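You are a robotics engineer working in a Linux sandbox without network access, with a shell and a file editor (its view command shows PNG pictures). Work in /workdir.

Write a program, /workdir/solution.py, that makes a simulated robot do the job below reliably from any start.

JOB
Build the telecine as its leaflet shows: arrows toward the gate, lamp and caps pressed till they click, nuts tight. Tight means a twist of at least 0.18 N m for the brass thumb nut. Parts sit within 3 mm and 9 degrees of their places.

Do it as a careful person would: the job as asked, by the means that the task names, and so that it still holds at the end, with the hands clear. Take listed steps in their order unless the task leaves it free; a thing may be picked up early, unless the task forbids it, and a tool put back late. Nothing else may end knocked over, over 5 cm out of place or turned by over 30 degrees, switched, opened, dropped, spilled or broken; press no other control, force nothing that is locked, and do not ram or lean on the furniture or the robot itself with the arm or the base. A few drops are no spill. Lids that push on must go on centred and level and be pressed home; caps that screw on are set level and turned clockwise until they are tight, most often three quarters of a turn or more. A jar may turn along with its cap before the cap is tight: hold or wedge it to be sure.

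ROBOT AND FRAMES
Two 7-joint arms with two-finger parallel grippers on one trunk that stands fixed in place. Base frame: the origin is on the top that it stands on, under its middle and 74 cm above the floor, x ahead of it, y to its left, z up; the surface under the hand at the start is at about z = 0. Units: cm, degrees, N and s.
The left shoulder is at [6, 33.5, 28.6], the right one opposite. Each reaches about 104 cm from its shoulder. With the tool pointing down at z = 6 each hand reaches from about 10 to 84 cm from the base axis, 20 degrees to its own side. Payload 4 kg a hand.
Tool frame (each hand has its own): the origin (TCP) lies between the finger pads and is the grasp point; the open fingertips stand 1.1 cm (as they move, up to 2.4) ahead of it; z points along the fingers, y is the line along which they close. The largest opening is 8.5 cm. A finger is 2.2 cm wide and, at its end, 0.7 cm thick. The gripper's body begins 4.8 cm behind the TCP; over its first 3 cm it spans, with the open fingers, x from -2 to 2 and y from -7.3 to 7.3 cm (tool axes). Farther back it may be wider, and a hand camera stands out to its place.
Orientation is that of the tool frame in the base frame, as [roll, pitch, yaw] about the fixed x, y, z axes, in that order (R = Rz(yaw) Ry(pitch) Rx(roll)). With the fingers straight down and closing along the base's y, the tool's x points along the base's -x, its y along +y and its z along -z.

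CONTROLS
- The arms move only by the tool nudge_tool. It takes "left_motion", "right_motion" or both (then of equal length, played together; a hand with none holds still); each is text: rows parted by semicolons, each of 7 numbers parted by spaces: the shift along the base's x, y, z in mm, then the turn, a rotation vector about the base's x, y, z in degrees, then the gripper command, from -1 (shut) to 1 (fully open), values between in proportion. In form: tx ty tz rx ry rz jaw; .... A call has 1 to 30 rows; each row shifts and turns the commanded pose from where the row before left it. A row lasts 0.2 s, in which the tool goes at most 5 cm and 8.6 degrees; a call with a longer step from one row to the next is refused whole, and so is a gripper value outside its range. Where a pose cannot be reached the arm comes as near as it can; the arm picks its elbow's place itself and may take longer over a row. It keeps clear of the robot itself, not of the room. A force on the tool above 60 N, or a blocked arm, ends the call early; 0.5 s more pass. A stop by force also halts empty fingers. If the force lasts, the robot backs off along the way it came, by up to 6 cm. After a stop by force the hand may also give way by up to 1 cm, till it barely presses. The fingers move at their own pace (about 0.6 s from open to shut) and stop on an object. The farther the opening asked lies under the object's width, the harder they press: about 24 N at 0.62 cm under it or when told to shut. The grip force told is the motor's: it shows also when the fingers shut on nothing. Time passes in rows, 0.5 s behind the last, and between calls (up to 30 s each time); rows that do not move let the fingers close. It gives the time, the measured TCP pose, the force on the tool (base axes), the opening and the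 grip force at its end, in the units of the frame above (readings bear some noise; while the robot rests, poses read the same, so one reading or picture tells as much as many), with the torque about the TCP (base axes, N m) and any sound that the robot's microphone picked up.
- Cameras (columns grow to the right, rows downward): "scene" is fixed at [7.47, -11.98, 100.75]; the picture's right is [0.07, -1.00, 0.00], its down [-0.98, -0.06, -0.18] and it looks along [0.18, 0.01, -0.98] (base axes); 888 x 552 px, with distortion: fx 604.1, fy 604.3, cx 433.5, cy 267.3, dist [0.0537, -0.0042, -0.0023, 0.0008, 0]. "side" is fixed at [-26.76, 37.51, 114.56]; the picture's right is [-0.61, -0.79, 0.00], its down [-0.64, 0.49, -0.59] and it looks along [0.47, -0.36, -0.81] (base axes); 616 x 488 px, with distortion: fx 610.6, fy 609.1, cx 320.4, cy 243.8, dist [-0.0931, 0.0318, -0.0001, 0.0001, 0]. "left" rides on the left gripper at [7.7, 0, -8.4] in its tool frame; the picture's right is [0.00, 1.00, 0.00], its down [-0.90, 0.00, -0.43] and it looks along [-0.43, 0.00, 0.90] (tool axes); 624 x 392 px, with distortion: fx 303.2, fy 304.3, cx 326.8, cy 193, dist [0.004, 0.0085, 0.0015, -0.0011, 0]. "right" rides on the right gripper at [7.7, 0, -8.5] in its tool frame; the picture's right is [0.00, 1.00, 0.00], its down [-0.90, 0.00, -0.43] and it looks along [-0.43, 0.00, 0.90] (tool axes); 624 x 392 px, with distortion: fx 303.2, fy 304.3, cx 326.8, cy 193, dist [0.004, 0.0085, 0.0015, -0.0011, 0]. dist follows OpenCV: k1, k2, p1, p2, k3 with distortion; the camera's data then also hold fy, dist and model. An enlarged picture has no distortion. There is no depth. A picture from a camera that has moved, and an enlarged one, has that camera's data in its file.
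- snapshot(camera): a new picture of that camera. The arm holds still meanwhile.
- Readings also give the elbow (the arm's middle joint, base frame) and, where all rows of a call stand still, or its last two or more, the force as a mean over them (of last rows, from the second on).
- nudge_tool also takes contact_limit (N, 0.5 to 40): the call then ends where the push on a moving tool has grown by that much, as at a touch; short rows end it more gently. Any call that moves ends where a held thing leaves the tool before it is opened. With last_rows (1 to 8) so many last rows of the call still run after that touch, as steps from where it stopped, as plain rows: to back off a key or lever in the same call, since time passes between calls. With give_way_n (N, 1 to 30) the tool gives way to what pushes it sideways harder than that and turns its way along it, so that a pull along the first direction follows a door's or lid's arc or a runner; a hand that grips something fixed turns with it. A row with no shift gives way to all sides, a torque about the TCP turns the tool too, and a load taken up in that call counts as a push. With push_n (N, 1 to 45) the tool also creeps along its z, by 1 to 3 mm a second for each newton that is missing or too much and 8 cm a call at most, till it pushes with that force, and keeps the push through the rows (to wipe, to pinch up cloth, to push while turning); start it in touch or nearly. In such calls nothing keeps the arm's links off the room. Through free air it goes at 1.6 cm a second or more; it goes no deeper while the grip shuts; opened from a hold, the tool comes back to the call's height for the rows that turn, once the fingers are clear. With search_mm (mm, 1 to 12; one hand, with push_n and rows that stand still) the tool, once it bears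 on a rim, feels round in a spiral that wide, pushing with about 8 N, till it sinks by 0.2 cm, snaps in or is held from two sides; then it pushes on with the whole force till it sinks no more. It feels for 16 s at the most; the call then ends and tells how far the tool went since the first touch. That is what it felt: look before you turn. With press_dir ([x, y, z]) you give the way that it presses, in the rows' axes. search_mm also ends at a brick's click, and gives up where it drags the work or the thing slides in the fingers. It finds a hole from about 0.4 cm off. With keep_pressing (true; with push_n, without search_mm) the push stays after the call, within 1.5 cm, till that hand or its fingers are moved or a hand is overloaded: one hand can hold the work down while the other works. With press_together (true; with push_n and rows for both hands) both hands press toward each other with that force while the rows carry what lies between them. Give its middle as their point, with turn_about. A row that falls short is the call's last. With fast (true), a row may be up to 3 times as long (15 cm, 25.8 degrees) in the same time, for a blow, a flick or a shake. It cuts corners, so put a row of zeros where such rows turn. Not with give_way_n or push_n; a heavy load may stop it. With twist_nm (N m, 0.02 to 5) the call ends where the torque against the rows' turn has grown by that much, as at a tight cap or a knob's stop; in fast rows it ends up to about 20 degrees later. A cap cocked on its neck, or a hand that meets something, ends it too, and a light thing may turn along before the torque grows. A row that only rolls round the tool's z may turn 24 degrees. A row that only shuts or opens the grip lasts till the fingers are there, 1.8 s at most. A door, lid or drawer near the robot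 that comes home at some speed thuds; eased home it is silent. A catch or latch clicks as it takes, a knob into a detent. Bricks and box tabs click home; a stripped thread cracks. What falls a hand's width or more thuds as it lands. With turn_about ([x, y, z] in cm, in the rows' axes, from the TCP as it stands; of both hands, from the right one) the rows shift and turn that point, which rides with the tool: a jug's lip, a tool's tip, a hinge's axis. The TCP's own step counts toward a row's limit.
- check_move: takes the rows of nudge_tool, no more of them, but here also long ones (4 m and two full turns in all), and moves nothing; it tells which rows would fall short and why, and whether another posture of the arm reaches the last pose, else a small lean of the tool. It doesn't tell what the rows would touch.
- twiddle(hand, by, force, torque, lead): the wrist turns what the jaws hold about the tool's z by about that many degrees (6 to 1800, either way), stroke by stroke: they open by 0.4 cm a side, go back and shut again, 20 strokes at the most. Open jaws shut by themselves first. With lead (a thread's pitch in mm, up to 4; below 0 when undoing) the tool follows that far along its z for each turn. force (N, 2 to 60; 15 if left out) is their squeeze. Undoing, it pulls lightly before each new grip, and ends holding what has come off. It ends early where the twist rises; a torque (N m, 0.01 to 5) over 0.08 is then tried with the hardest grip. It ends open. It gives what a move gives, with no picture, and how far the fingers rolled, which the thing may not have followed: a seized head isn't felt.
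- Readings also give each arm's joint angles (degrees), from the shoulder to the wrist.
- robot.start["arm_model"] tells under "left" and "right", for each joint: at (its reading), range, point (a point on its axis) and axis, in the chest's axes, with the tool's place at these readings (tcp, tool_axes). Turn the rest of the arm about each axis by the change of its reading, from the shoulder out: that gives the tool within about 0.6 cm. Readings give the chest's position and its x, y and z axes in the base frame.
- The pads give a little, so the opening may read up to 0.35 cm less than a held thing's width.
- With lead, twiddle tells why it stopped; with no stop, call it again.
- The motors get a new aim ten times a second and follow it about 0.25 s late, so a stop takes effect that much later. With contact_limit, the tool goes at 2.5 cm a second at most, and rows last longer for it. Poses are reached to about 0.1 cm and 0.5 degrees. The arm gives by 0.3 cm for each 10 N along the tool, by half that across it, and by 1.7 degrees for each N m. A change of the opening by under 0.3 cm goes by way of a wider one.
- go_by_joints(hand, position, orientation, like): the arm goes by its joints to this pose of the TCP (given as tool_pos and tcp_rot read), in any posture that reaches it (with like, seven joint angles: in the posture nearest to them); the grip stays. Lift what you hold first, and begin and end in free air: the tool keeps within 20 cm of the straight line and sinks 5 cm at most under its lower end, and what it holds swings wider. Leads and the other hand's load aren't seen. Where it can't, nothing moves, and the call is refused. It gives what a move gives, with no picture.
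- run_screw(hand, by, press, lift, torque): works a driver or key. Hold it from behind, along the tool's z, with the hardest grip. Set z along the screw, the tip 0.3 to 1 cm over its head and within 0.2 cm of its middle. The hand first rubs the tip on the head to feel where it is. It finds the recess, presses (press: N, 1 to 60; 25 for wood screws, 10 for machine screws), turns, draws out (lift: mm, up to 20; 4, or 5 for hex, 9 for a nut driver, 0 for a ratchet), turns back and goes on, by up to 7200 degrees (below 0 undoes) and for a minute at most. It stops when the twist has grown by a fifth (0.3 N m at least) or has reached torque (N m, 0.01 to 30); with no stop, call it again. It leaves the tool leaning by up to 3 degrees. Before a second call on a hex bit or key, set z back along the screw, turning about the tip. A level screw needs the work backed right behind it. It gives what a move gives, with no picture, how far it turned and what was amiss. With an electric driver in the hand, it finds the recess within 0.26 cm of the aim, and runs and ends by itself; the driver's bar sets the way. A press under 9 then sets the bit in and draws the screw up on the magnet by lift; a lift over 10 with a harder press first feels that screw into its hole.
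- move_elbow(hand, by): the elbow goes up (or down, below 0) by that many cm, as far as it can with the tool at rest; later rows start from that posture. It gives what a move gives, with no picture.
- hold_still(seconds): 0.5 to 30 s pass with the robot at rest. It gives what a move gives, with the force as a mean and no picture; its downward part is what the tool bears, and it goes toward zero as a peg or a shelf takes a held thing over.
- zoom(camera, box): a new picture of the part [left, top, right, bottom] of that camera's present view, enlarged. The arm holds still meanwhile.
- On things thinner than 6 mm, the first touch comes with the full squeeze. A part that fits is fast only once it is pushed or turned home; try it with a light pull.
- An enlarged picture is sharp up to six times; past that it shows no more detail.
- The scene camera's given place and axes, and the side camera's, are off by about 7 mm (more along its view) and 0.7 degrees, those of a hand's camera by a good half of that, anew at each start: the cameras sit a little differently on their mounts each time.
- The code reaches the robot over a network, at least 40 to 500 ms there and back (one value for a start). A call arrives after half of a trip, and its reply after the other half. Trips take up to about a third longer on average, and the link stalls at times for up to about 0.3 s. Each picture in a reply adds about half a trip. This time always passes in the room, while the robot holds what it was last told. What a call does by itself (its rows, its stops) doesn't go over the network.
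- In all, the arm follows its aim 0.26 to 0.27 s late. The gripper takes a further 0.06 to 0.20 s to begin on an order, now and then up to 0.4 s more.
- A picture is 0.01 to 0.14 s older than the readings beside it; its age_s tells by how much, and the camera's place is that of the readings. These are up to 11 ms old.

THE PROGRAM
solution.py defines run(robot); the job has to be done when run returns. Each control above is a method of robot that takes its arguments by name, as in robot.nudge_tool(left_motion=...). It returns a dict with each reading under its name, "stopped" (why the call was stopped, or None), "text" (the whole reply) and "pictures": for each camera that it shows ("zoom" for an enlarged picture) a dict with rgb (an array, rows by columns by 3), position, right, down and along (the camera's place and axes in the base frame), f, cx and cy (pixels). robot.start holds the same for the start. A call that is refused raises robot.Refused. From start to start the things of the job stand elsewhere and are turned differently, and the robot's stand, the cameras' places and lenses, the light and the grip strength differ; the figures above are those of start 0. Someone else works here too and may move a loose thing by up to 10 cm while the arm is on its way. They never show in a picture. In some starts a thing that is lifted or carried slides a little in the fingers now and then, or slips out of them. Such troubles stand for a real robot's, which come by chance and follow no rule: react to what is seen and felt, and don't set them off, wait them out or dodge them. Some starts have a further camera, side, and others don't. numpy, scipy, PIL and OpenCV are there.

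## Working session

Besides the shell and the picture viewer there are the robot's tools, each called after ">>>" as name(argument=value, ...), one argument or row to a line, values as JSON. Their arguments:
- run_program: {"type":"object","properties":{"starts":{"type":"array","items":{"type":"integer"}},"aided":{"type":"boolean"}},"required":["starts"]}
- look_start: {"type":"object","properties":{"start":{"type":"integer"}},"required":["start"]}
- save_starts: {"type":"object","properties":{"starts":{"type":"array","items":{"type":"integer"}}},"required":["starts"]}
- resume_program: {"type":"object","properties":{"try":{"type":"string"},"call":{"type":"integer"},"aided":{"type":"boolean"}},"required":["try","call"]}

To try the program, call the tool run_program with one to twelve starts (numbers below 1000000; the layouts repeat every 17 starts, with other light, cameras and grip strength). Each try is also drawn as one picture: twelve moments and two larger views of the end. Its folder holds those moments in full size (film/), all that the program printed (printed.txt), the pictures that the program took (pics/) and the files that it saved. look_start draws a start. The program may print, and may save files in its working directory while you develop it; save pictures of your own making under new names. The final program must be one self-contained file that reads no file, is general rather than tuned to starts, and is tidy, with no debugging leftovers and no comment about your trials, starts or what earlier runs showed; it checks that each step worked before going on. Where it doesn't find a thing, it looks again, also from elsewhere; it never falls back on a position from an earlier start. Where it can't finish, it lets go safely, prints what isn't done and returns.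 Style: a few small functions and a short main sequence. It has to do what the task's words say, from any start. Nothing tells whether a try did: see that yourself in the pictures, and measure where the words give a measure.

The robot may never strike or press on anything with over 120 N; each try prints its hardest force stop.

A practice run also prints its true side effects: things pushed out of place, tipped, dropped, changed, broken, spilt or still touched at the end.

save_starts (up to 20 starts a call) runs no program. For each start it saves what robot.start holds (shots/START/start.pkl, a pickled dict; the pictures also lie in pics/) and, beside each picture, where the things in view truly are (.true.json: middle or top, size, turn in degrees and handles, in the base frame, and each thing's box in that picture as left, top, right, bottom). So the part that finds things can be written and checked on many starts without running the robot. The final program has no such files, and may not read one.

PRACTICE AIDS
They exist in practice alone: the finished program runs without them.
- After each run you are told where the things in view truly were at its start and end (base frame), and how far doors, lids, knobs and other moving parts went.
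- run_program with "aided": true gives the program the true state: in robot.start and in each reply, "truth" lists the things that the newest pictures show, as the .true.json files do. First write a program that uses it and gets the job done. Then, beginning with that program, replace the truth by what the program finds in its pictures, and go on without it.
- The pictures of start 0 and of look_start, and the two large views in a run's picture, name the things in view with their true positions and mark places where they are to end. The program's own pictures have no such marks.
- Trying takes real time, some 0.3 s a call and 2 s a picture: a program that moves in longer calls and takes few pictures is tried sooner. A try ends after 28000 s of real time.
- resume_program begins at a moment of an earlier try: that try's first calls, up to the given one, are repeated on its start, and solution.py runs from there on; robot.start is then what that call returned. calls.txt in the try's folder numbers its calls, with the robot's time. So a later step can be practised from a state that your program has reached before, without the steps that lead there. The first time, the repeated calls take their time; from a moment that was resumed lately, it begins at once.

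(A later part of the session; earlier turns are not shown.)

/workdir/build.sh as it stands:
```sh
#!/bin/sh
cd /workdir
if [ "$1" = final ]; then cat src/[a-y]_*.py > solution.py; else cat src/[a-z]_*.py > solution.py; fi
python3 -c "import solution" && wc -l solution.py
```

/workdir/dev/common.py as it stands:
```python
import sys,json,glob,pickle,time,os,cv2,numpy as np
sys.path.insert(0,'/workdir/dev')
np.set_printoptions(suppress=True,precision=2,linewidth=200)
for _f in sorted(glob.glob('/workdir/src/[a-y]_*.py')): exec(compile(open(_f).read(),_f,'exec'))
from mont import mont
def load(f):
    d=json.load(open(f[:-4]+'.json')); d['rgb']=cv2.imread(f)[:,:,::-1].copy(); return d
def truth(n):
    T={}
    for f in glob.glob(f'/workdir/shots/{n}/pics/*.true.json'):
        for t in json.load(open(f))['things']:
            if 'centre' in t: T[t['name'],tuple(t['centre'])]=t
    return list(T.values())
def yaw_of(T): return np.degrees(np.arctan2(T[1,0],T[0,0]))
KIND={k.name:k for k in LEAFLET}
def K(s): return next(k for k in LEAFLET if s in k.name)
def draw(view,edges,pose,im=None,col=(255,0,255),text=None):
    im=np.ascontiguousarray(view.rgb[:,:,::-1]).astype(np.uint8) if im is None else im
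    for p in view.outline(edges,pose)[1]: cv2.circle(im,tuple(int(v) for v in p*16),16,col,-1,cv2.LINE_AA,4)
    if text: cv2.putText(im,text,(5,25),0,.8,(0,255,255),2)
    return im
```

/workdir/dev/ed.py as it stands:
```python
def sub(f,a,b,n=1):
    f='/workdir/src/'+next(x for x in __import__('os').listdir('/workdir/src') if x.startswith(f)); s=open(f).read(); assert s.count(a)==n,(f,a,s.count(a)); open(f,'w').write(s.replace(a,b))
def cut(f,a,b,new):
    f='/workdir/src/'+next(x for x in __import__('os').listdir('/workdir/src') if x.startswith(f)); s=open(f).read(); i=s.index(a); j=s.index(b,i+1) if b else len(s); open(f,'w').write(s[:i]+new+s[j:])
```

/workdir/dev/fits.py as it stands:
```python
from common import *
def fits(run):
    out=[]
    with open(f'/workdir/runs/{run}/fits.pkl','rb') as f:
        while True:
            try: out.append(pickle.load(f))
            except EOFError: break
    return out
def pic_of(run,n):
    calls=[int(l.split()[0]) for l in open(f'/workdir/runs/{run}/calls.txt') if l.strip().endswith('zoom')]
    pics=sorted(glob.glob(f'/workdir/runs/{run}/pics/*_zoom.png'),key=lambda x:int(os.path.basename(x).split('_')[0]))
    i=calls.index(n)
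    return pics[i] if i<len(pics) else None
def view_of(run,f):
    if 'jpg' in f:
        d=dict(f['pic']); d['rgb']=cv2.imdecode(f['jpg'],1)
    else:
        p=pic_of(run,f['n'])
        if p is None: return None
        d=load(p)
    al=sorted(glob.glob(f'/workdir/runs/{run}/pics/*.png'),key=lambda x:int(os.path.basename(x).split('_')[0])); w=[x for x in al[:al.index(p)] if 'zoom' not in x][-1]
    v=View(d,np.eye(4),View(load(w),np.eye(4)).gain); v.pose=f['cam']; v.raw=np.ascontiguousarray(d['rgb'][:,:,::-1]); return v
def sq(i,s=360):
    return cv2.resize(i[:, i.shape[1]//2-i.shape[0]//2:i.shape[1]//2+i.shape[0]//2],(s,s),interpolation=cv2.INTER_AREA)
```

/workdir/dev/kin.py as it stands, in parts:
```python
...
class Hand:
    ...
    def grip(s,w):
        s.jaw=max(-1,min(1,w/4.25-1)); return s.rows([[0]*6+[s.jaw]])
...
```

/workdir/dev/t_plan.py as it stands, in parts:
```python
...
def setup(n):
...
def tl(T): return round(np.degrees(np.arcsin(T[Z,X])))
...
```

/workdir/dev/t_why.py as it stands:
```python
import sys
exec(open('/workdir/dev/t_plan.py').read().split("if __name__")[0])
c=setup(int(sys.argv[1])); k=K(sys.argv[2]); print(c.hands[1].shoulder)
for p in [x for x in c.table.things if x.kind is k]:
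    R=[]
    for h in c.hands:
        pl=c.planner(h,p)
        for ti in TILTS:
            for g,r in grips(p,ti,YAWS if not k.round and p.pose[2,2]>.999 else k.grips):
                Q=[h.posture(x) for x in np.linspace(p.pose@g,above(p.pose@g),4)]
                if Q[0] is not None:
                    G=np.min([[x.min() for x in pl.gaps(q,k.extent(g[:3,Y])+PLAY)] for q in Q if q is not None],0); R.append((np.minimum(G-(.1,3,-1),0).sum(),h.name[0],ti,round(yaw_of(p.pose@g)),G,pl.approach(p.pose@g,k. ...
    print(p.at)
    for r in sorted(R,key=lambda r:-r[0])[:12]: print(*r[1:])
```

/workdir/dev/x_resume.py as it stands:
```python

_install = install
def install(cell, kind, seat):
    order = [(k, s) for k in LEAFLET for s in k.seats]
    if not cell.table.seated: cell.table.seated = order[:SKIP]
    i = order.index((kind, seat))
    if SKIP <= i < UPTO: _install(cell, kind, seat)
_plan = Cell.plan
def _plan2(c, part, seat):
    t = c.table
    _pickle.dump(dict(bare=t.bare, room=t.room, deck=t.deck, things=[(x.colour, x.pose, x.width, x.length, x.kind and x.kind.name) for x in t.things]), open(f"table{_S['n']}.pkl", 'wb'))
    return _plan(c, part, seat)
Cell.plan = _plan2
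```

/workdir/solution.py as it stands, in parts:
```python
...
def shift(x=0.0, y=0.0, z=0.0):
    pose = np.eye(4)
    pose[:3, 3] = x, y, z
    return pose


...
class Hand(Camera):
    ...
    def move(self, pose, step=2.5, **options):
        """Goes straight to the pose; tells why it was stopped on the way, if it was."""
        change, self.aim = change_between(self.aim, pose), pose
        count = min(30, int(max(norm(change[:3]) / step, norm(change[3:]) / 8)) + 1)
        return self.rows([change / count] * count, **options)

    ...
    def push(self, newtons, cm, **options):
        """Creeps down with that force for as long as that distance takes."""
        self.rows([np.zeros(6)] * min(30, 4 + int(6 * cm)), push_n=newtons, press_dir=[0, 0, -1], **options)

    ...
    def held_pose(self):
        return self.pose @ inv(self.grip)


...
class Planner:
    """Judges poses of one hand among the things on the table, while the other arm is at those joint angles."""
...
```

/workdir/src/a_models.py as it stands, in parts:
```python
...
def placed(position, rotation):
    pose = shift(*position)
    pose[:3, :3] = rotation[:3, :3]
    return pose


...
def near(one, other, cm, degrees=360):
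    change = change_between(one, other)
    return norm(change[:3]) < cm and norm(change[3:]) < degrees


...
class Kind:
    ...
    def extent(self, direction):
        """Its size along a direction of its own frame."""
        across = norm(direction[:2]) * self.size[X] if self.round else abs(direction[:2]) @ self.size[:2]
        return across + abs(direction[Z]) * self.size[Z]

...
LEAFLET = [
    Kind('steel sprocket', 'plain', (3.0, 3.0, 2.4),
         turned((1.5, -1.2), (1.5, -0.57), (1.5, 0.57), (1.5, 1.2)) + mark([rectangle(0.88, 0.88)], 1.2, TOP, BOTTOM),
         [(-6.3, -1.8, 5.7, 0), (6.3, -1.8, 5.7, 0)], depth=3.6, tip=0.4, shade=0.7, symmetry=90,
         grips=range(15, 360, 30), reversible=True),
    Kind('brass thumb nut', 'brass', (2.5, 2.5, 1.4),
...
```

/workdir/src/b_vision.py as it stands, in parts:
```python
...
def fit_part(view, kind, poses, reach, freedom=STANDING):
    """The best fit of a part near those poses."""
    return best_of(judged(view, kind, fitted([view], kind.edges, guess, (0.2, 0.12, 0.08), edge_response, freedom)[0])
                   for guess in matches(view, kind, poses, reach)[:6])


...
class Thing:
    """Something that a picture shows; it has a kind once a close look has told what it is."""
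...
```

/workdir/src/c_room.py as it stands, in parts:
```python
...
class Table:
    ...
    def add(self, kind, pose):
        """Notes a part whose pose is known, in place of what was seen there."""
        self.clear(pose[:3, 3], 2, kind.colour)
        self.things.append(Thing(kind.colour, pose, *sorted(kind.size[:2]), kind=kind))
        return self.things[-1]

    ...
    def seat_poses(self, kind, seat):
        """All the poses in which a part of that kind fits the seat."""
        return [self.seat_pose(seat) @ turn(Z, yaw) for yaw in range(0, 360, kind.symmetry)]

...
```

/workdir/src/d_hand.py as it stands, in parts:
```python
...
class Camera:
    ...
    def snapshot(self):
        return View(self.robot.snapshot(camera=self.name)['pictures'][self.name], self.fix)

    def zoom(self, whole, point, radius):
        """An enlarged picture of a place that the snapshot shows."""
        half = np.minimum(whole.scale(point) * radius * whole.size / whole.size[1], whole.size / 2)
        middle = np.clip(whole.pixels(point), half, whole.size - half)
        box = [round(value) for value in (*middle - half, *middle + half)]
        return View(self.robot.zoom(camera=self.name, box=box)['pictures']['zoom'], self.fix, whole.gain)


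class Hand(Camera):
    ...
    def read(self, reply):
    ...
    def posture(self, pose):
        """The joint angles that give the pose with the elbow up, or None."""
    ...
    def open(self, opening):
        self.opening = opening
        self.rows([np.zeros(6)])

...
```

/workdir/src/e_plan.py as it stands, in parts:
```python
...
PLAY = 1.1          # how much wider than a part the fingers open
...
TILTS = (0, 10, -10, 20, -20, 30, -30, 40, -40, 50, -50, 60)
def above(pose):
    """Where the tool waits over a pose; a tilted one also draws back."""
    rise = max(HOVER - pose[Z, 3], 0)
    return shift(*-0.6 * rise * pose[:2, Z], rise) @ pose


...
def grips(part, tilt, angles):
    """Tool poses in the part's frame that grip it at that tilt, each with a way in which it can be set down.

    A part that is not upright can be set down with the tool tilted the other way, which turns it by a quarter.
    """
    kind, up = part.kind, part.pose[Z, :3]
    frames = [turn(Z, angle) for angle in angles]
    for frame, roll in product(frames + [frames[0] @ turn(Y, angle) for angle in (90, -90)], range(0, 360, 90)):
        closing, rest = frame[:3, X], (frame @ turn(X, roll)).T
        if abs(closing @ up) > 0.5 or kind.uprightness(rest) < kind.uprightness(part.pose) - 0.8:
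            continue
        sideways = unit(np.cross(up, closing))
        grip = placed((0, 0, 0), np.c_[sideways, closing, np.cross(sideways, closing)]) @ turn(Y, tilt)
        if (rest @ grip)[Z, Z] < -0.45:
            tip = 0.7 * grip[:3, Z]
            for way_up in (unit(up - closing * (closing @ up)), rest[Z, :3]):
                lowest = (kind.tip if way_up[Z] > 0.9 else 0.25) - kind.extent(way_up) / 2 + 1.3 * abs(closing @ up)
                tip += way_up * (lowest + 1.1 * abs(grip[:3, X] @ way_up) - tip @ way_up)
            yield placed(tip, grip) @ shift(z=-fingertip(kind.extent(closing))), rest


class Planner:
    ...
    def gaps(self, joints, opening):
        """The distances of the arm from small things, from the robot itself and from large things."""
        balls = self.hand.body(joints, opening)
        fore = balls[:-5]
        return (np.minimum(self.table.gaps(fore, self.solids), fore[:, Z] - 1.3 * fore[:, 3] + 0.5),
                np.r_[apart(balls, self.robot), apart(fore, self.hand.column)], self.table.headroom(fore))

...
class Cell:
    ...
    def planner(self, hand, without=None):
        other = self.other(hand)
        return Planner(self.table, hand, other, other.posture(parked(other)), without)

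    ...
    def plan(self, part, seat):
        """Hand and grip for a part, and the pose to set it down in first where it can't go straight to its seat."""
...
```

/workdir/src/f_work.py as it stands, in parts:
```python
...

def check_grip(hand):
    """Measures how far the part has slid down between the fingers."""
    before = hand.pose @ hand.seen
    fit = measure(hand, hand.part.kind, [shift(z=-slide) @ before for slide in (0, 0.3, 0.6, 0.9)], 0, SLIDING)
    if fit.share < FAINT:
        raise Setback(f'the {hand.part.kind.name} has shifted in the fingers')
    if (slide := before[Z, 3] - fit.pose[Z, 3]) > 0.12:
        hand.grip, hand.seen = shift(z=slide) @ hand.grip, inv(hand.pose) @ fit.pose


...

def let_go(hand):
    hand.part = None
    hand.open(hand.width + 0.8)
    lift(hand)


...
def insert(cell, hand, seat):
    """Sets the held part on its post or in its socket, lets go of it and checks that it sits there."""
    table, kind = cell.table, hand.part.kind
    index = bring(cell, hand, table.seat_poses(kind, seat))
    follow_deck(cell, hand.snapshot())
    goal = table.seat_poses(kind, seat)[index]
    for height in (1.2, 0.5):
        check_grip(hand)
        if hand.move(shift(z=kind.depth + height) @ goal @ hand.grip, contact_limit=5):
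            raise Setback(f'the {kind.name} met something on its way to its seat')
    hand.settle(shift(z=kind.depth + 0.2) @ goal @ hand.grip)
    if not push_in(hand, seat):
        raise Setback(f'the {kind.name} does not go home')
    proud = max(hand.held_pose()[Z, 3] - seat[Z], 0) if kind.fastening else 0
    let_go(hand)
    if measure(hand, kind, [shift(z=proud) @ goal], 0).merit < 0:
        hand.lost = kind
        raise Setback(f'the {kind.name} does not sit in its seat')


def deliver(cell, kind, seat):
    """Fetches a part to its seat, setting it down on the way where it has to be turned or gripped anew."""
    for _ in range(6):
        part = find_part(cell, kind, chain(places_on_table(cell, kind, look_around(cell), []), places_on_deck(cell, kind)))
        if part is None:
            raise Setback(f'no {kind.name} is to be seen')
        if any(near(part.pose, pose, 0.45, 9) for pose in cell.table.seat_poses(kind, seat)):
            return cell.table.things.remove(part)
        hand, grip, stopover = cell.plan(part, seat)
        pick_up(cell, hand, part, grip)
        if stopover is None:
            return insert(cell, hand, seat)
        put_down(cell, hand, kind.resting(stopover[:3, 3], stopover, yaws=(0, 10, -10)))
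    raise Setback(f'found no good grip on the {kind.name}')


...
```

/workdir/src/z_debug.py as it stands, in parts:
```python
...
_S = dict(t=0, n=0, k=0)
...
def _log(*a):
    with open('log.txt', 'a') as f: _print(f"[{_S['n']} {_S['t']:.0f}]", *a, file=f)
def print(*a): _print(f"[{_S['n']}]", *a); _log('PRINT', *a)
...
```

View /tmp/a.png

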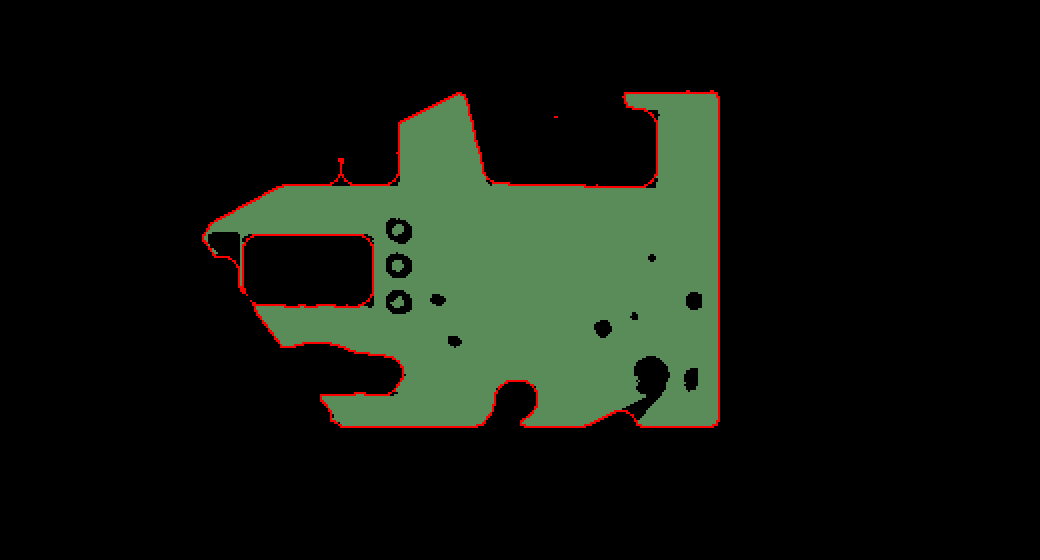

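```bash
cd /workdir && cat > dev/t_real.py <<'EOF'
import sys
src=open('/workdir/dev/t_why.py').read()
src=src.replace("k=K(sys.argv[2]);","""k=K(sys.argv[2]); d=pickle.load(open(sys.argv[3],'rb')); c.table.bare,c.table.room,c.table.deck=d['bare'],d['room'],d['deck']; c.table.things=[Thing(*t[:4],kind=t[4] and KIND[t[4]]) for t in d['things']];""")
exec(src)
EOF
python3 dev/t_real.py 20 blue runs/018_start20/table25.pkl; grep CHECK runs/01[5-8]*/log.txt | cut -c1-170
```

```text
[  6.   -33.    28.58]
[  5.89 -43.54   1.6 ]
r -50 -10 [0.98 2.01 0.13] (np.float64(12.255210414672824), np.float64(4.298206736442334)) [-31.  52.   0. 136.  24.  42.  -4.] [-28.  32.   0. 127.  15.  70.   7.]
r -40 -25 [ 1.86  2.57 -2.52] (np.float64(inf), np.float64(4.278460969082653)) [-46.  44.   0. 140.  23.  36.  -3.] [-43.  24.   0. 130.  13.  65.   9.]
r -50 5 [0.52 0.92 1.85] (np.float64(20.078859507565973), np.float64(3.5000000000000004)) [-18.  53.   0. 141.  30.  38.  -9.] [-15.  31.   0. 132.  16.  67.   6.]
l -50 20 [ 1.75 -0.82  3.13] (inf, np.float64(3.698206736442333)) [ 71.  84.   0.  24. -52.  78. -77.] None
l 50 -160 [ 1.82 -0.82  3.13] (inf, np.float64(3.6982067364423346)) [ 71.  84.   0.  24. -52.  78. 103.] None
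r -50 -25 [ 1.71  2.62 -4.84] (np.float64(inf), np.float64(4.278460969082653)) [-43.  52.   0. 132.  19.  46.  -2.] [-40.  33.   0. 123.  12.  73.   6.]
r -30 -130 [ 1.88  3.17 -5.49] (np.float64(inf), np.float64(4.6012193308819755)) [-115.   38.    0.  143.  -16.   29.    0.] [-116.   17.    0.  132.   -8.   60.   -8.]
r -30 -55 [ 1.87  3.31 -5.92] (np.float64(inf), np.float64(4.6444863728670915)) [-69.  38.   0. 143.  14.  30.  -0.] [-67.  17.   0. 131.   7.  61.   7.]
l -30 155 [ 1.86 -1.87 -1.24] (np.float64(inf), np.float64(4.278460969082653)) [102.  76.   0.  28.  31.  71.  93.] [105.  69.   0.  25.  30.  82.  97.]
l 30 -25 [ 1.86 -2.23 -1.24] (np.float64(inf), np.float64(4.278460969082653)) [102.  76.   0.  28.  31.  71. -87.] [105.  69.   0.  25.  30.  82. -83.]
r 60 -145 [ 1.81 -2.5   3.5 ] (inf, np.float64(4.278460969082652)) [ 14.  65.   0. 143.  33.  35. 163.] None
l 60 -145 [ 1.81 -2.5   3.5 ] (np.float64(inf), np.float64(4.278460969082652)) [ 69.  75.   0.  56. -74.  61. 123.] [ 64.  62.   0.  62. -69.  67. 117.]
runs/015_start3/log.txt:[326 825]   CHECK right hand would fall short: row 4, 5, 6 (row 4: the arm would meet the robot's body; short by 0.7 cm and 0.0 degrees; no clear 
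runs/016_start105/log.txt:[577 1307]   CHECK right hand would fall short: row 5, 6 (row 5: the arm would meet the robot's body; short by 2.1 cm and 0.0 degrees; no clear 
runs/017_start20/log.txt:[342 828]   CHECK right hand would fall short: row 4, 5, 6 (row 4: the arm would meet the robot's body; short by 1.2 cm and 0.0 degrees; no clear
runs/018_start20/log.txt:[27 860]   CHECK right hand would fall short: row 4, 5, 6 (row 4: the arm would meet the robot's body; short by 0.4 cm and 0.0 degrees; no clear 
```

```bash
cd /workdir && cat >> src/z_debug.py <<'EOF'
_routes = Planner.routes
def _routes2(s, goal):
    g = _routes(s, goal)
    for r in g:
        m = g.gi_frame.f_locals['margins']
        if m[0] < 2:
            Q = g.gi_frame.f_locals['postures']; lg = g.gi_frame.f_locals['least_gaps']
            _log('  ROUTE level', m, len(r), 'ends', np.array(lg(Q[0])), np.array(lg(Q[-1])), 'least', np.min([lg(q) for a, b in zip(Q, Q[1:]) for q in np.linspace(a, b, 20)], 0))
        yield r
Planner.routes = _routes2
EOF
cat > dev/x_miss.py <<'EOF'

_push = push_in
def push_in(hand, seat):
    k = hand.part.kind
    if k.name[:3] in MISS and k.name not in _S:
        _S[k.name] = 1
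        rng = np.random.default_rng(int(abs(hand.robot.start['left_tool_pos'][0]) * 1000) + len(k.name))
        a = rng.uniform(0, 6.28); d = MISS[k.name[:3]]
        hand.move(shift(d * np.cos(a), d * np.sin(a)) @ hand.aim); hand.push(4, 1.5)
        print('INJECT miss', k.name, round(a, 1))
        hand.grip = shift(z=hand.held_pose()[Z, 3] - seat[Z]) @ hand.grip
        hand.clicked = False
        return True
    return _push(hand, seat)
EOF
./build.sh; (echo "SKIP,UPTO=4,11; MISS=dict(red=.3,gre=.3,blu=.3,bla=1.3)"; cat dev/x_resume.py dev/x_miss.py) >> solution.py
```

```text
1462 solution.py
```

>>> run_program(
  starts=[16,0,9,13],
  aided=true,
)

```text
start 16: the program ran to its end; ended at 301 s after 160 calls; force stops 0; side effects: none; picture: runs/019_start16/film.png
truly, at the start (base frame, cm): telecine base middle [31.5, -3.0, 4.1], turned -90.0 degrees; white guide roller middle [44.9, 11.0, 1.2], turned 48.0 degrees; orange cleaning roller middle [44.5, -17.5, 1.2], turned 46.0 degrees; steel sprocket middle [11.5, -2.2, 1.2], turned -77.0 degrees; white guide roller middle [17.1, 17.1, 1.2], turned -11.0 degrees; orange cleaning roller middle [18.8, -14.9, 1.2], turned -178.0 degrees; steel sprocket middle [18.0, -5.1, 1.2], turned -124.0 degrees; red film gate middle [47.0, -8.8, 2.0], turned 15.0 degrees; green lens block middle [39.7, -29.3, 1.6], turned -165.0 degrees; black roller cap middle [31.5, -30.1, 0.8], turned -80.0 degrees; brass thumb nut middle [42.6, 26.2, 0.7], turned 34.0 degrees; black roller cap middle [39.3, -23.9, 0.8], turned 154.0 degrees; brass thumb nut middle [26.3, 14.2, 0.7], turned 69.0 degrees; blue lamp block middle [20.7, -20.7, 1.6], turned 142.0 degrees; telecine leaflet middle [63.4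, -8.8, 13.3], turned -96.0 degrees; black trackball ring middle [42.0, 39.5, 0.9], turned 90.0 degrees
truly, at the end (base frame, cm): telecine base middle [31.5, -3.0, 4.1], turned -90.0 degrees; white guide roller middle [44.9, 11.0, 1.2], turned 48.0 degrees; orange cleaning roller middle [44.5, -17.5, 1.2], turned 46.0 degrees; steel sprocket middle [11.5, -2.2, 1.2], turned -77.0 degrees; white guide roller middle [17.1, 17.1, 1.2], turned -11.0 degrees; orange cleaning roller middle [18.8, -14.9, 1.2], turned -178.0 degrees; steel sprocket middle [18.0, -5.1, 1.2], turned -124.0 degrees; red film gate middle [31.5, -3.0, 6.2], turned -90.0 degrees; green lens block middle [26.4, -3.0, 6.2], turned -90.0 degrees; black roller cap middle [31.5, -30.1, 0.8], turned -80.0 degrees; brass thumb nut middle [42.6, 26.2, 0.7], turned 34.0 degrees; black roller cap middle [39.3, -23.9, 0.8], turned 154.0 degrees; brass thumb nut middle [26.3, 14.2, 0.7], turned 69.0 degrees; blue lamp block middle [20.7, -20.7, 1.6], turned 142.0 degrees; tripod pan bar middle [23.1, -71.1, 37.6], turned to 0.0 degrees (shut -30.0, open 30.0); white trackball ring middle [33.0, 39.5, 0.9], turned 90.0 degrees
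truly, parts that move: tripod pan bar turns from -30 (shut) to 30 (open) degrees: 0 at the start, 0 to 0 on the way, 0 at the end
[48] INJECT miss red film gate 0.7
[83] INJECT miss green lens block 0.4
[88] Setback: the green lens block does not sit in its seat.
[117] Setback: no hand can take the green lens block.
[123] Setback: no hand can take the green lens block.
[129] Setback: no hand can take the green lens block.
[135] Setback: no hand can take the green lens block.
[141] Setback: no hand can take the green lens block.
[147] Setback: no hand can take the green lens block.
[153] Setback: no hand can take the green lens block.
[159] Setback: no hand can take the green lens block.
[160] Not fitted: green lens block, blue lamp block, orange cleaning roller, orange cleaning roller, black roller cap, black roller cap, white guide roller, white guide roller.
[160] END t 300.6 wall 439 cpu 84

start 0: the program ran to its end; ended at 315 s after 169 calls; force stops 0; side effects: none; picture: runs/019_start0/film.png
truly, at the start (base frame, cm): telecine base middle [31.5, -13.0, 4.1], turned -90.0 degrees; white guide roller middle [30.8, 21.0, 1.2], turned -135.0 degrees; orange cleaning roller middle [45.6, -26.5, 1.2], turned -94.0 degrees; steel sprocket middle [46.9, 2.3, 1.2], turned -160.0 degrees; white guide roller middle [17.2, -1.4, 1.2], turned 52.0 degrees; orange cleaning roller middle [17.0, -33.9, 1.2], turned 113.0 degrees; steel sprocket middle [24.9, 8.4, 1.2], turned -80.0 degrees; red film gate middle [31.0, 8.7, 2.0], turned 158.0 degrees; green lens block middle [49.0, -19.1, 1.6], turned 53.0 degrees; black roller cap middle [20.3, -14.8, 0.8], turned 121.0 degrees; brass thumb nut middle [40.7, 5.9, 0.7], turned -91.0 degrees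; black roller cap middle [18.0, -26.8, 0.8], turned 2.0 degrees; brass thumb nut middle [49.4, 8.0, 0.7], turned -132.0 degrees; blue lamp block middle [38.2, -40.8, 1.6], turned 63.0 degrees; black trackball ring middle [42.0, 29.5, 0.9], turned 90.0 degrees; white trackball ring middle [33.0, 29.5, 0.9], turned 90.0 degrees
truly, at the end (base frame, cm): telecine base middle [31.5, -13.0, 4.1], turned -90.0 degrees; white guide roller middle [30.8, 21.0, 1.2], turned -135.0 degrees; orange cleaning roller middle [45.6, -26.5, 1.2], turned -94.0 degrees; steel sprocket middle [46.9, 2.3, 1.2], turned -160.0 degrees; white guide roller middle [17.2, -1.4, 1.2], turned 52.0 degrees; orange cleaning roller middle [17.0, -33.9, 1.2], turned 113.0 degrees; steel sprocket middle [24.9, 8.4, 1.2], turned -80.0 degrees; red film gate middle [31.5, -12.7, 6.9], turned 89.0 degrees; green lens block middle [27.8, -13.0, 6.2], turned -90.0 degrees; black roller cap middle [20.3, -14.8, 0.8], turned 121.0 degrees; brass thumb nut middle [40.7, 5.9, 0.7], turned -91.0 degrees; black roller cap middle [18.0, -26.8, 0.8], turned 2.0 degrees; brass thumb nut middle [49.4, 8.0, 0.7], turned -132.0 degrees; blue lamp block middle [38.2, -40.8, 1.6], turned 63.0 degrees; tripod pan bar middle [23.1, -81.1, 37.6], turned to 0.0 degrees (shut -30.0, open 30.0); tripod pan base middle [25.0, -85.0, 32.0], turned to 0.0 degrees (shut -90.0, open 90.0)
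truly, parts that move: tripod pan bar turns from -30 (shut) to 30 (open) degrees: 0 at the start, 0 to 0 on the way, 0 at the end; tripod pan base turns from -90 (shut) to 90 (open) degrees: 0 at the start, 0 to 0 on the way, 0 at the end
[46] INJECT miss red film gate 4.5
[82] INJECT miss green lens block 2.7
[87] Setback: the green lens block does not sit in its seat.
[121] Setback: no hand can take the green lens block.
[127] Setback: no hand can take the green lens block.
[138] Setback: no hand can take the green lens block.
[144] Setback: no hand can take the green lens block.
[150] Setback: no hand can take the green lens block.
[156] Setback: no hand can take the green lens block.
[162] Setback: no hand can take the green lens block.
[168] Setback: no hand can take the green lens block.
[169] Not fitted: green lens block, blue lamp block, orange cleaning roller, orange cleaning roller, black roller cap, black roller cap, white guide roller, white guide roller.
[169] END t 314.9 wall 465 cpu 95

start 9: the program ran to its end; ended at 495 s after 262 calls; force stops 0; side effects: none; picture: runs/019_start9/film.png
truly, at the start (base frame, cm): telecine base middle [18.8, -0.6, 4.1], turned -83.0 degrees; white guide roller middle [46.2, 15.0, 1.2], turned 104.0 degrees; orange cleaning roller middle [13.9, -23.5, 1.2], turned -170.0 degrees; steel sprocket middle [37.8, 4.7, 1.2], turned 155.0 degrees; white guide roller middle [44.2, 5.8, 1.2], turned 97.0 degrees; orange cleaning roller middle [32.8, -9.4, 1.2], turned -5.0 degrees; steel sprocket middle [22.1, 18.2, 1.2], turned -156.0 degrees; red film gate middle [32.6, 15.1, 2.0], turned -28.0 degrees; green lens block middle [39.4, -10.4, 1.6], turned -16.0 degrees; black roller cap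 middle [36.4, -20.3, 0.8], turned -166.0 degrees; brass thumb nut middle [39.1, 17.2, 0.7], turned -75.0 degrees; black roller cap middle [30.9, -33.4, 0.8], turned -141.0 degrees; brass thumb nut middle [31.9, 9.9, 0.7], turned -75.0 degrees; blue lamp block middle [32.7, -2.8, 1.6], turned 28.0 degrees; telecine leaflet middle [61.1, -1.9, 13.3], turned -92.0 degrees; black trackball ring middle [42.0, 39.5, 0.9], turned 90.0 degrees
truly, at the end (base frame, cm): telecine base middle [18.8, -0.6, 4.1], turned -83.0 degrees; white guide roller middle [46.2, 15.0, 1.2], turned 104.0 degrees; orange cleaning roller middle [13.9, -23.5, 1.2], turned -170.0 degrees; steel sprocket middle [37.8, 4.7, 1.2], turned 155.0 degrees; white guide roller middle [44.2, 5.8, 1.2], turned 97.0 degrees; orange cleaning roller middle [32.8, -9.4, 1.2], turned -5.0 degrees; steel sprocket middle [22.1, 18.2, 1.2], turned -156.0 degrees; red film gate middle [18.8, -0.6, 6.2], turned -83.0 degrees; green lens block middle [14.0, -1.0, 6.6], turned -83.0 degrees; black roller cap middle [36.4, -20.3, 0.8], turned -166.0 degrees; brass thumb nut middle [39.1, 17.2, 0.7], turned -75.0 degrees; black roller cap middle [30.9, -33.4, 0.8], turned -141.0 degrees; brass thumb nut middle [31.9, 9.9, 0.7], turned -75.0 degrees; blue lamp block middle [22.4, 0.1, 6.3], turned -88.0 degrees; tripod pan bar middle [23.1, -71.1, 37.6], turned to 0.0 degrees (shut -30.0, open 30.0); white trackball ring middle [33.0, 39.5, 0.9], turned 90.0 degrees
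truly, parts that move: tripod pan bar turns from -30 (shut) to 30 (open) degrees: 0 at the start, 0 to 0 on the way, 0 at the end
[50] INJECT miss red film gate 0.7
[85] INJECT miss green lens block 2.9
[120] INJECT miss blue lamp block 6.0
[125] Setback: the blue lamp block does not sit in its seat.
[154] Setback: no hand can take the blue lamp block.
[160] Setback: no hand can take the blue lamp block.
[176] Setback: no hand can take the blue lamp block.
[192] Setback: the blue lamp block is not where it was.
[211] Setback: the fingers missed the blue lamp block.
[229] Setback: no hand can take the blue lamp block.
[245] Setback: no hand can take the blue lamp block.
[261] Setback: no hand can take the blue lamp block.
[262] Not fitted: blue lamp block, orange cleaning roller, orange cleaning roller, black roller cap, black roller cap, white guide roller, white guide roller.
[262] END t 495.4 wall 752 cpu 175

start 13: the program ran to its end; ended at 634 s after 450 calls; force stops 0; side effects: none; picture: runs/019_start13/film.png
truly, at the start (base frame, cm): telecine base middle [31.5, -3.0, 4.1], turned -90.0 degrees; white guide roller middle [29.3, 28.9, 1.2], turned -12.0 degrees; orange cleaning roller middle [11.8, 1.8, 1.2], turned -159.0 degrees; steel sprocket middle [19.5, 16.2, 1.2], turned -178.0 degrees; white guide roller middle [19.1, 22.9, 1.2], turned 91.0 degrees; orange cleaning roller middle [46.1, 3.8, 1.2], turned -2.0 degrees; steel sprocket middle [44.3, 18.2, 1.2], turned -178.0 degrees; red film gate middle [43.3, -7.8, 2.0], turned 96.0 degrees; green lens block middle [46.0, -19.1, 1.6], turned 12.0 degrees; black roller cap middle [34.3, -31.0, 0.8], turned 103.0 degrees; brass thumb nut middle [19.1, 6.5, 0.7],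 turned -175.0 degrees; black roller cap middle [41.8, -23.7, 0.8], turned -31.0 degrees; brass thumb nut middle [35.9, 15.1, 0.7], turned -129.0 degrees; blue lamp block middle [18.3, -11.7, 1.6], turned -83.0 degrees; black trackball ring middle [42.0, 39.5, 0.9], turned 90.0 degrees; white trackball ring middle [33.0, 39.5, 0.9], turned 90.0 degrees
truly, at the end (base frame, cm): telecine base middle [31.5, -3.0, 4.1], turned -90.0 degrees; white guide roller middle [29.3, 28.9, 1.2], turned -12.0 degrees; orange cleaning roller middle [35.7, 6.7, 5.7], turned 175.0 degrees; steel sprocket middle [19.5, 16.2, 1.2], turned -178.0 degrees; white guide roller middle [19.1, 22.9, 1.2], turned 91.0 degrees; orange cleaning roller middle [35.7, -12.7, 5.7], turned -2.0 degrees; steel sprocket middle [44.3, 18.2, 1.2], turned -178.0 degrees; red film gate middle [31.5, -3.0, 6.2], turned 90.0 degrees; green lens block middle [27.3, -3.2, 6.6], turned -90.0 degrees; black roller cap middle [35.7, 6.7, 7.8], turned 143.0 degrees; brass thumb nut middle [19.1, 6.5, 0.7], turned -175.0 degrees; black roller cap middle [35.7, -12.7, 7.8], turned -3.0 degrees; brass thumb nut middle [35.9, 15.1, 0.7], turned -129.0 degrees; blue lamp block middle [35.9, -3.0, 5.8], turned -90.0 degrees; white trackball ring middle [33.0, 39.5, 0.9], turned 90.0 degrees
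[55] INJECT miss red film gate 0.5
[90] INJECT miss green lens block 5.6
[133] INJECT miss blue lamp block 4.2
[138] Setback: the blue lamp block does not sit in its seat.
[318] INJECT miss black roller cap 5.6
[323] Setback: the black roller cap does not sit in its seat.
[450] The telecine is built.
[450] END t 633.8 wall 951 cpu 68
```

```bash
cd /workdir/dev && grep -h ROUTE ../runs/019*/log.txt | cut -c1-200 | head -20; cat > tmp.py <<'EOF'
from fits import *
from multiprocessing import Pool
import collections
jobs=[]
for run in sorted(os.listdir('/workdir/runs')):
    if run[:3] in ('015','016','017','019'):
        for f in fits(run):
            if f['who']=='insert': jobs.append((run,f))
def one(j):
    run,f=j
    try: v=view_of(run,f)
    except Exception: v=None
    if v is None: return None
    k=KIND[f['kind']]; P=f['poses'][0].copy(); P[2,3]=k.seats[0][2]
    t=min((t for t in f['truth'] if t['name']==k.name and 'centre' in t),key=lambda t:norm(t['centre']-P[:3,3]))
    a,b=[fit_part(v,k,[shift(z=z)@P],.5) for z in (0,.8)]
    w=max(a,b,key=lambda x:x.merit)
    return k.name,run,f['n'],round(t['centre'][2]-P[2,3],1),t['tilt'],round(a.merit,1),round(b.merit,1),round(norm((w.pose-P)[:2,3]),2)
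if __name__=='__main__':
    R=[r for r in Pool(2).map(one,jobs) if r]
    for k in LEAFLET:
        Q=[r for r in R if r[0]==k.name]; good=[r for r in Q if r[4]%180<4 and (k.fastening or abs(r[3])<.2)]
        print(k.name,len(good),'dz',sorted(set(float(r[3]) for r in good)),'merit',np.sort([max(r[5:7]) for r in good])[:3],'diff',np.sort([r[5]-r[6] for r in good])[[0,1,2,3,-1]],'off',np.sort([r[7] for r in good])[-4:])
        for r in Q:
            if r not in good: print('   BAD',*r[1:])
EOF
time python3 tmp.py
```

```text
steel sprocket 43 dz [0.0] merit [2.8 2.8 3.9] diff [ 1.9  2.3  3.4  3.4 14.7] off [0.07 0.07 0.07 0.07]
brass thumb nut 40 dz [0.6] merit [13.3 13.4 13.4] diff [-3.7 -2.8 -2.8 -2.7 -0.1] off [0.16 0.16 0.16 0.19]
red film gate 22 dz [0.0] merit [ 9.9  9.9 10.2] diff [2.1 2.3 2.4 2.5 4.7] off [0.09 0.11 0.11 0.12]
   BAD 019_start0 51 0.7 23 2.8 8.1 0.08
green lens block 19 dz [0.0] merit [21.3 21.9 22.1] diff [1.2 1.6 1.9 2.  9.7] off [0.08 0.09 0.12 0.13]
   BAD 019_start0 87 0.4 46 -13.5 -11.9 0.27
   BAD 019_start13 95 0.8 0 14.5 30.5 0.28
   BAD 019_start16 88 0.4 43 -18.0 -11.2 0.32
   BAD 019_start9 90 0.8 0 11.8 24.0 0.4
blue lamp block 16 dz [0.0] merit [19.4 19.8 19.9] diff [-3.   0.   1.2  2.1 20. ] off [0.05 0.05 0.35 0.37]
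   BAD 017_start16 340 0.3 47 -4.6 -28.7 0.45
   BAD 019_start13 138 0.4 14 7.3 9.2 0.43
   BAD 019_start9 125 0.2 54 -23.0 -26.6 0.57
orange cleaning roller 32 dz [0.0] merit [26.5 27.1 28.2] diff [-0.5  0.2  0.4  0.5  4.3] off [0.07 0.07 0.09 0.36]
black roller cap 32 dz [-0.1, 0.0, 0.1] merit [-4.8  7.1  7.3] diff [-4.2 -2.9 -1.  -0.4  5.8] off [0.56 0.58 0.63 0.64]
white guide roller 28 dz [0.0] merit [6.9 7.4 7.6] diff [-3.1 -2.8 -2.7 -2.5  1.4] off [0.43 0.43 0.54 0.58]
real	0m37.253s
user	1m9.495s
sys	0m2.705s
```

```bash
cd /workdir && cat > dev/tmp.py <<'EOF'
exec(open('/workdir/dev/ed.py').read())
sub('f','''def check_grip(hand):''','''def sits(hand, kind, goal):
    """Tells whether the part under the hand is in its seat, and not beside it or on the rim of its socket."""
    view = hand.zoom(hand.snapshot(), goal[:3, 3], 3.4)
    down, on_rim = (fit_part(view, kind, [shift(z=height) @ goal], 0.5) for height in (0, 0.8))
    return (down.merit > 0 and near(down.pose, goal, 0.45)
            and (kind.round or kind.fastening or on_rim.merit < down.merit + 1))


def check_grip(hand):''')
cut('f',"    proud = max(hand.held_pose()","        hand.lost = kind",'''    let_go(hand)
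    if not sits(hand, kind, goal):
''')
sub('f','''        if any(near(part.pose, pose, 0.45, 9) for pose in cell.table.seat_poses(kind, seat)):
''','''        if any(near(part.pose, goal, 0.5, 9) and sits(cell.working, kind, goal)
               for goal in cell.table.seat_poses(kind, seat)):
''')
cut('e','                lowest = (kind.tip','            yield placed(tip','''                spread = 1.3 * abs(closing @ up) + 1.1 * abs(grip[:3, X] @ way_up) - kind.extent(way_up) / 2
                height = spread + kind.tip if way_up[Z] > 0.9 else max(spread + 0.25, -0.7)
                tip += way_up * (height - tip @ way_up)
''')
EOF
python3 dev/tmp.py; grep -h 'SEEN' runs/019_start{16,0,9}/log.txt | grep -v None | grep 'green\|blue' | sed 's/  */ /g' | awk '!s[$(NF)$(NF-1)]++ || NR%5==0' | cut -c1-190; cat > dev/t_lean.py <<'EOF'
src=open('/workdir/dev/t_plan.py').read().split("if __name__")[0]; exec(src)
from fits import fits
for run,n,skip in (('019_start16',117,5),('019_start0',121,5),('019_start9',154,6),('019_start9',261,6)):
    f=max((f for f in fits(run) if n-12<=f['n']<=n),key=lambda f:f['merit']); k=KIND[f['kind']]
    c=setup(int(run.split('start')[1])); tb=c.table; tb.seated=[(q,s) for q in LEAFLET for s in q.seats][:skip]
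    p=tb.add(k,f['pose']); o=f"{run} {f['share']:.2f} {p.at} {p.pose[2,:3]}"
    for it in range(5):
        try: h,g,goal=c.plan(p,k.seats[0])
        except Setback as e:
            o+='FAIL'; R=[]
            for h in c.hands:
                pl=c.planner(h,p)
                for ti in TILTS:
                    for g,r in grips(p,ti,k.grips):
                        Q=[h.posture(x) for x in np.linspace(p.pose@g,above(p.pose@g),4)]
                        if all(q is not None for q in Q):
                            G=np.min([[x.min() for x in pl.gaps(q,k.extent(g[:3,Y])+PLAY)] for q in Q],0); R.append((np.minimum(G-(.1,.4,-1),0).sum(),h.name[0],ti,g[:3,1].round(1),round(r[2,2]),G))
            for r in sorted(R,key=lambda r:-r[0])[:3]: o+='\n    '+' '.join(map(str,r[1:]))
            break
        c.working=h; h.calibrated=True; o+=' %s%s'%(h.name[0].upper(),tl(p.pose@g))
        if goal is None: break
        o+='>%d,up%.0f'%(tl(goal@g),goal[2,2]); p.pose=goal
    print(o)
EOF
python3 dev/t_lean.py
```

```text
[59 119] SEEN green lens block [ 39.65 -29.54 1.4 ] -> [ 39.71 -29.27 1.6 ] y-164.2 t0.0 [0. 0. 1.] 22.1 0.97 TRUE ([39.7, -29.3, 1.6], -165.0, 0)
[111 194] SEEN green lens block [27.43 -3.05 5.4 ] -> [26.38 -2.99 6.22] y-90.6 t0.4 [0. 0.7 0.7] 33.1 0.97 TRUE ([26.4, -3.0, 6.2], -90.0, 43)
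[129 222] SEEN green lens block [26.4 -3.01 6.18] -> [26.4 -3.01 6.18] y-90.6 t0.4 [0. 0.7 0.7] 32.1 0.97 TRUE ([26.4, -3.0, 6.2], -90.0, 43)
[159 281] SEEN green lens block [26.4 -3.01 6.17] -> [26.39 -3.01 6.19] y-90.6 t0.5 [0. 0.7 0.7] 32.0 0.96 TRUE ([26.4, -3.0, 6.2], -90.0, 43)
[57 99] SEEN green lens block [ 48.96 -18.91 1.4 ] -> [ 49.05 -19.19 1.6 ] y54.0 t0.0 [0. 0. 1.] 23.1 0.98 TRUE ([49.0, -19.1, 1.6], 53.0, 0)
[110 181] SEEN green lens block [ 27.48 -13.02 5.4 ] -> [ 27.01 -13.05 5.5 ] y-144.6 t-90.0 [-1. 0. 0.] 9.4 0.81 TRUE ([27.8, -13.0, 6.2], -90.0, 46)
[127 213] SEEN green lens block [ 27.04 -13.03 5.5 ] -> [ 27.06 -13.08 5.5 ] y67.9 t90.0 [ 1. -0. 0.] 13.3 0.84 TRUE ([27.8, -13.0, 6.2], -90.0, 46)
[156 279] SEEN green lens block [ 27.79 -13.02 6.07] -> [ 27.79 -13.03 6.08] y-89.8 t-0.7 [-0. -0.7 0.7] 25.2 0.98 TRUE ([27.8, -13.0, 6.2], -90.0, 46)
[61 98] SEEN green lens block [ 39.25 -10.03 1.4 ] -> [ 39.42 -10.3 1.6 ] y-16.0 t0.0 [0. 0. 1.] 21.6 0.98 TRUE ([39.4, -10.4, 1.6], -16.0, 0)
[96 131] SEEN blue lamp block [32.85 -2.65 1.4 ] -> [32.66 -2.72 1.6 ] y-151.6 t0.0 [0. 0. 1.] 43.2 0.96 TRUE ([32.7, -2.8, 1.6], 28.0, 0)
[148 207] SEEN blue lamp block [22.7 0. 5.4] -> [23.63 0.4 5.8 ] y97.3 t0.0 [ 0. 0. -1.] 13.1 0.83 TRUE ([22.5, -0.1, 6.0], -83.0, 54)
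[176 261] SEEN blue lamp block [23.64 0.22 5.8 ] -> [23.72 -0.35 5.8 ] y97.1 t0.0 [ 0. 0. -1.] 12.0 0.79 TRUE ([22.5, -0.1, 6.0], -83.0, 54)
[219 364] SEEN blue lamp block [24.24 -0.08 7. ] -> [20.96 -0.07 9.46] y35.2 t58.9 [ 0.9 0.4 -0.3] 6.4 0.67 TRUE ([22.4, 0.1, 6.3], -88.0, 63)
[245 440] SEEN blue lamp block [20.96 -0.07 9.46] -> [22.85 -1.08 8.6 ] y32.7 t-90.0 [-1. 0. 0.] 0.3 0.59 TRUE ([22.4, 0.1, 6.3], -88.0, 63)
019_start16 0.97 [26.38 -2.99  6.22] [0.01 0.68 0.74]FAIL
    l 0 [1. 0. 0.] 1 [ 1.32 16.56 21.64]
    l 0 [1. 0. 0.] 0 [ 0.87 17.02 22.05]
    l 0 [-1.  0.  0.] 1 [ 1.32 11.16 16.  ]Traceback (most recent call last):
  File "/workdir/dev/t_lean.py", line 5, in <module>
    c=setup(int(run.split('start')[1])); tb=c.table; tb.seated=[(q,s) for q in LEAFLET for s in q.seats][:skip]
  File "<string>", line 4, in setup
TypeError: 'list' object is not callable
```

```bash
cd /workdir && sed -i 's/; R=\[\]/; RR=[]/; s/R\.append/RR.append/; s/sorted(R,/sorted(RR,/; s/round(r\[2,2\]),G))/round(r[2,2]),G,pl.approach(p.pose@g,k.extent(g[:3,Y])),[pl.best([x@g for x in k.resting(pp,r)],3.4)[0] for pp in tb.free_places(c.hands,p)] if G.min()>.1 and ti==0 else 0,g[:3,3]))/' dev/t_lean.py; python3 dev/t_lean.py
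```

```text
019_start16 0.97 [26.38 -2.99  6.22] [0.01 0.68 0.74]FAIL
    l 0 [1. 0. 0.] 1 [ 1.32 16.56 21.64] (np.float64(1.687029861898899), np.float64(3.7)) [np.float64(3.2350176258908263), np.float64(1.650157842589442), np.float64(3.613291767175472), np.float64(5.501165421818864)] [0.   1.12 2.09]
    l 0 [1. 0. 0.] 0 [ 0.87 17.02 22.05] (np.float64(2.1054222799298223), np.float64(3.7)) [inf, np.float64(4.267487258450888), np.float64(6.3077392081661205), inf] [0.   1.36 1.22]
    l 0 [-1.  0.  0.] 1 [ 1.32 11.16 16.  ] (np.float64(3.381422808714829), np.float64(3.7000000000000006)) [np.float64(5.672184815263852), np.float64(3.1711037427274165), np.float64(3.996061161940973), np.float64(5.413202911786424)] [0.   1.12 2.09]
019_start0 0.80 [ 26.77 -13.28   6.2 ] [-0.99  0.14  0.02]FAIL
    l 0 [0. 1. 0.] 0 [ 0.31 16.66 21.58] (np.float64(3.0764889810017633), np.float64(3.7)) [np.float64(1.9717414424766904), np.float64(4.18387394059613), np.float64(5.344654655745427), np.float64(2.6812771056375313)] [-1.66  0.    0.03]
    l 0 [-0. -1.  0.] 0 [ 0.31 14.63 18.83] (np.float64(4.560374569234967), np.float64(3.7000000000000006)) [np.float64(1.9945256300352037), np.float64(4.109640852528957), np.float64(5.3390494695500985), np.float64(2.6381181359003856)] [-1.66  0.    0.03]
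    l 0 [ 0.  0. -1.] 0 [ 0.53 17.1  21.82] (np.float64(5.077706073388096), np.float64(4.300000000000001)) [np.float64(2.177320794994424), np.float64(5.362955536296236), np.float64(5.293426081095946), np.float64(3.022315869289277)] [-1.59  0.23 -0.  ]
019_start9 0.81 [22.46 -0.12  6.06] [ 0.19  0.85 -0.49]FAIL
    l 0 [1. 0. 0.] -1 [ 0.26 12.42 16.69] (np.float64(3.5730279179622997), np.float64(4.5)) [np.float64(5.2042356861700325), inf, inf, inf] [ 0.    1.38 -1.  ]
    l 0 [1. 0. 0.] 0 [ 0.54 12.06 16.36] (np.float64(3.2128369456329686), np.float64(4.5)) [np.float64(3.170044894193646), np.float64(2.168798261492694), np.float64(3.7772798230841715), np.float64(3.411806630785887)] [ 0.    1.83 -0.8 ]
    l 0 [-1.  0.  0.] 0 [ 0.54  7.79 10.74] (np.float64(5.135598118100886), np.float64(4.5)) [np.float64(2.960851158251637), np.float64(3.743939786316678), np.float64(4.397831981544023), np.float64(4.893573997013599)] [ 0.    1.83 -0.8 ]
019_start9 0.72 [23.36  0.06  8.96] [-0.23  0.8  -0.56]FAIL
    l 0 [1. 0. 0.] -1 [ 2.33 14.03 18.48] (np.float64(1.3760334925797637), np.float64(4.5)) [np.float64(4.312472179245216), inf, np.float64(7.980258209151297), np.float64(6.513868419130858)] [ 0.    1.3  -1.17]
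    l 0 [1. 0. 0.] 0 [ 1.84 13.56 18.03] (np.float64(1.4361789244406555), np.float64(4.5)) [np.float64(3.2689622917089194), np.float64(2.1429441110810794), np.float64(3.9620053310336876), np.float64(3.40879137339161)] [ 0.    1.86 -0.91]
    l 0 [-1.  0.  0.] 0 [ 1.84 10.39 12.25] (np.float64(3.0978404393716468), np.float64(4.5)) [np.float64(3.1667575568844857), np.float64(3.767753319448583), np.float64(4.9207820622973575), np.float64(4.932323991823614)] [ 0.    1.86 -0.91]
```

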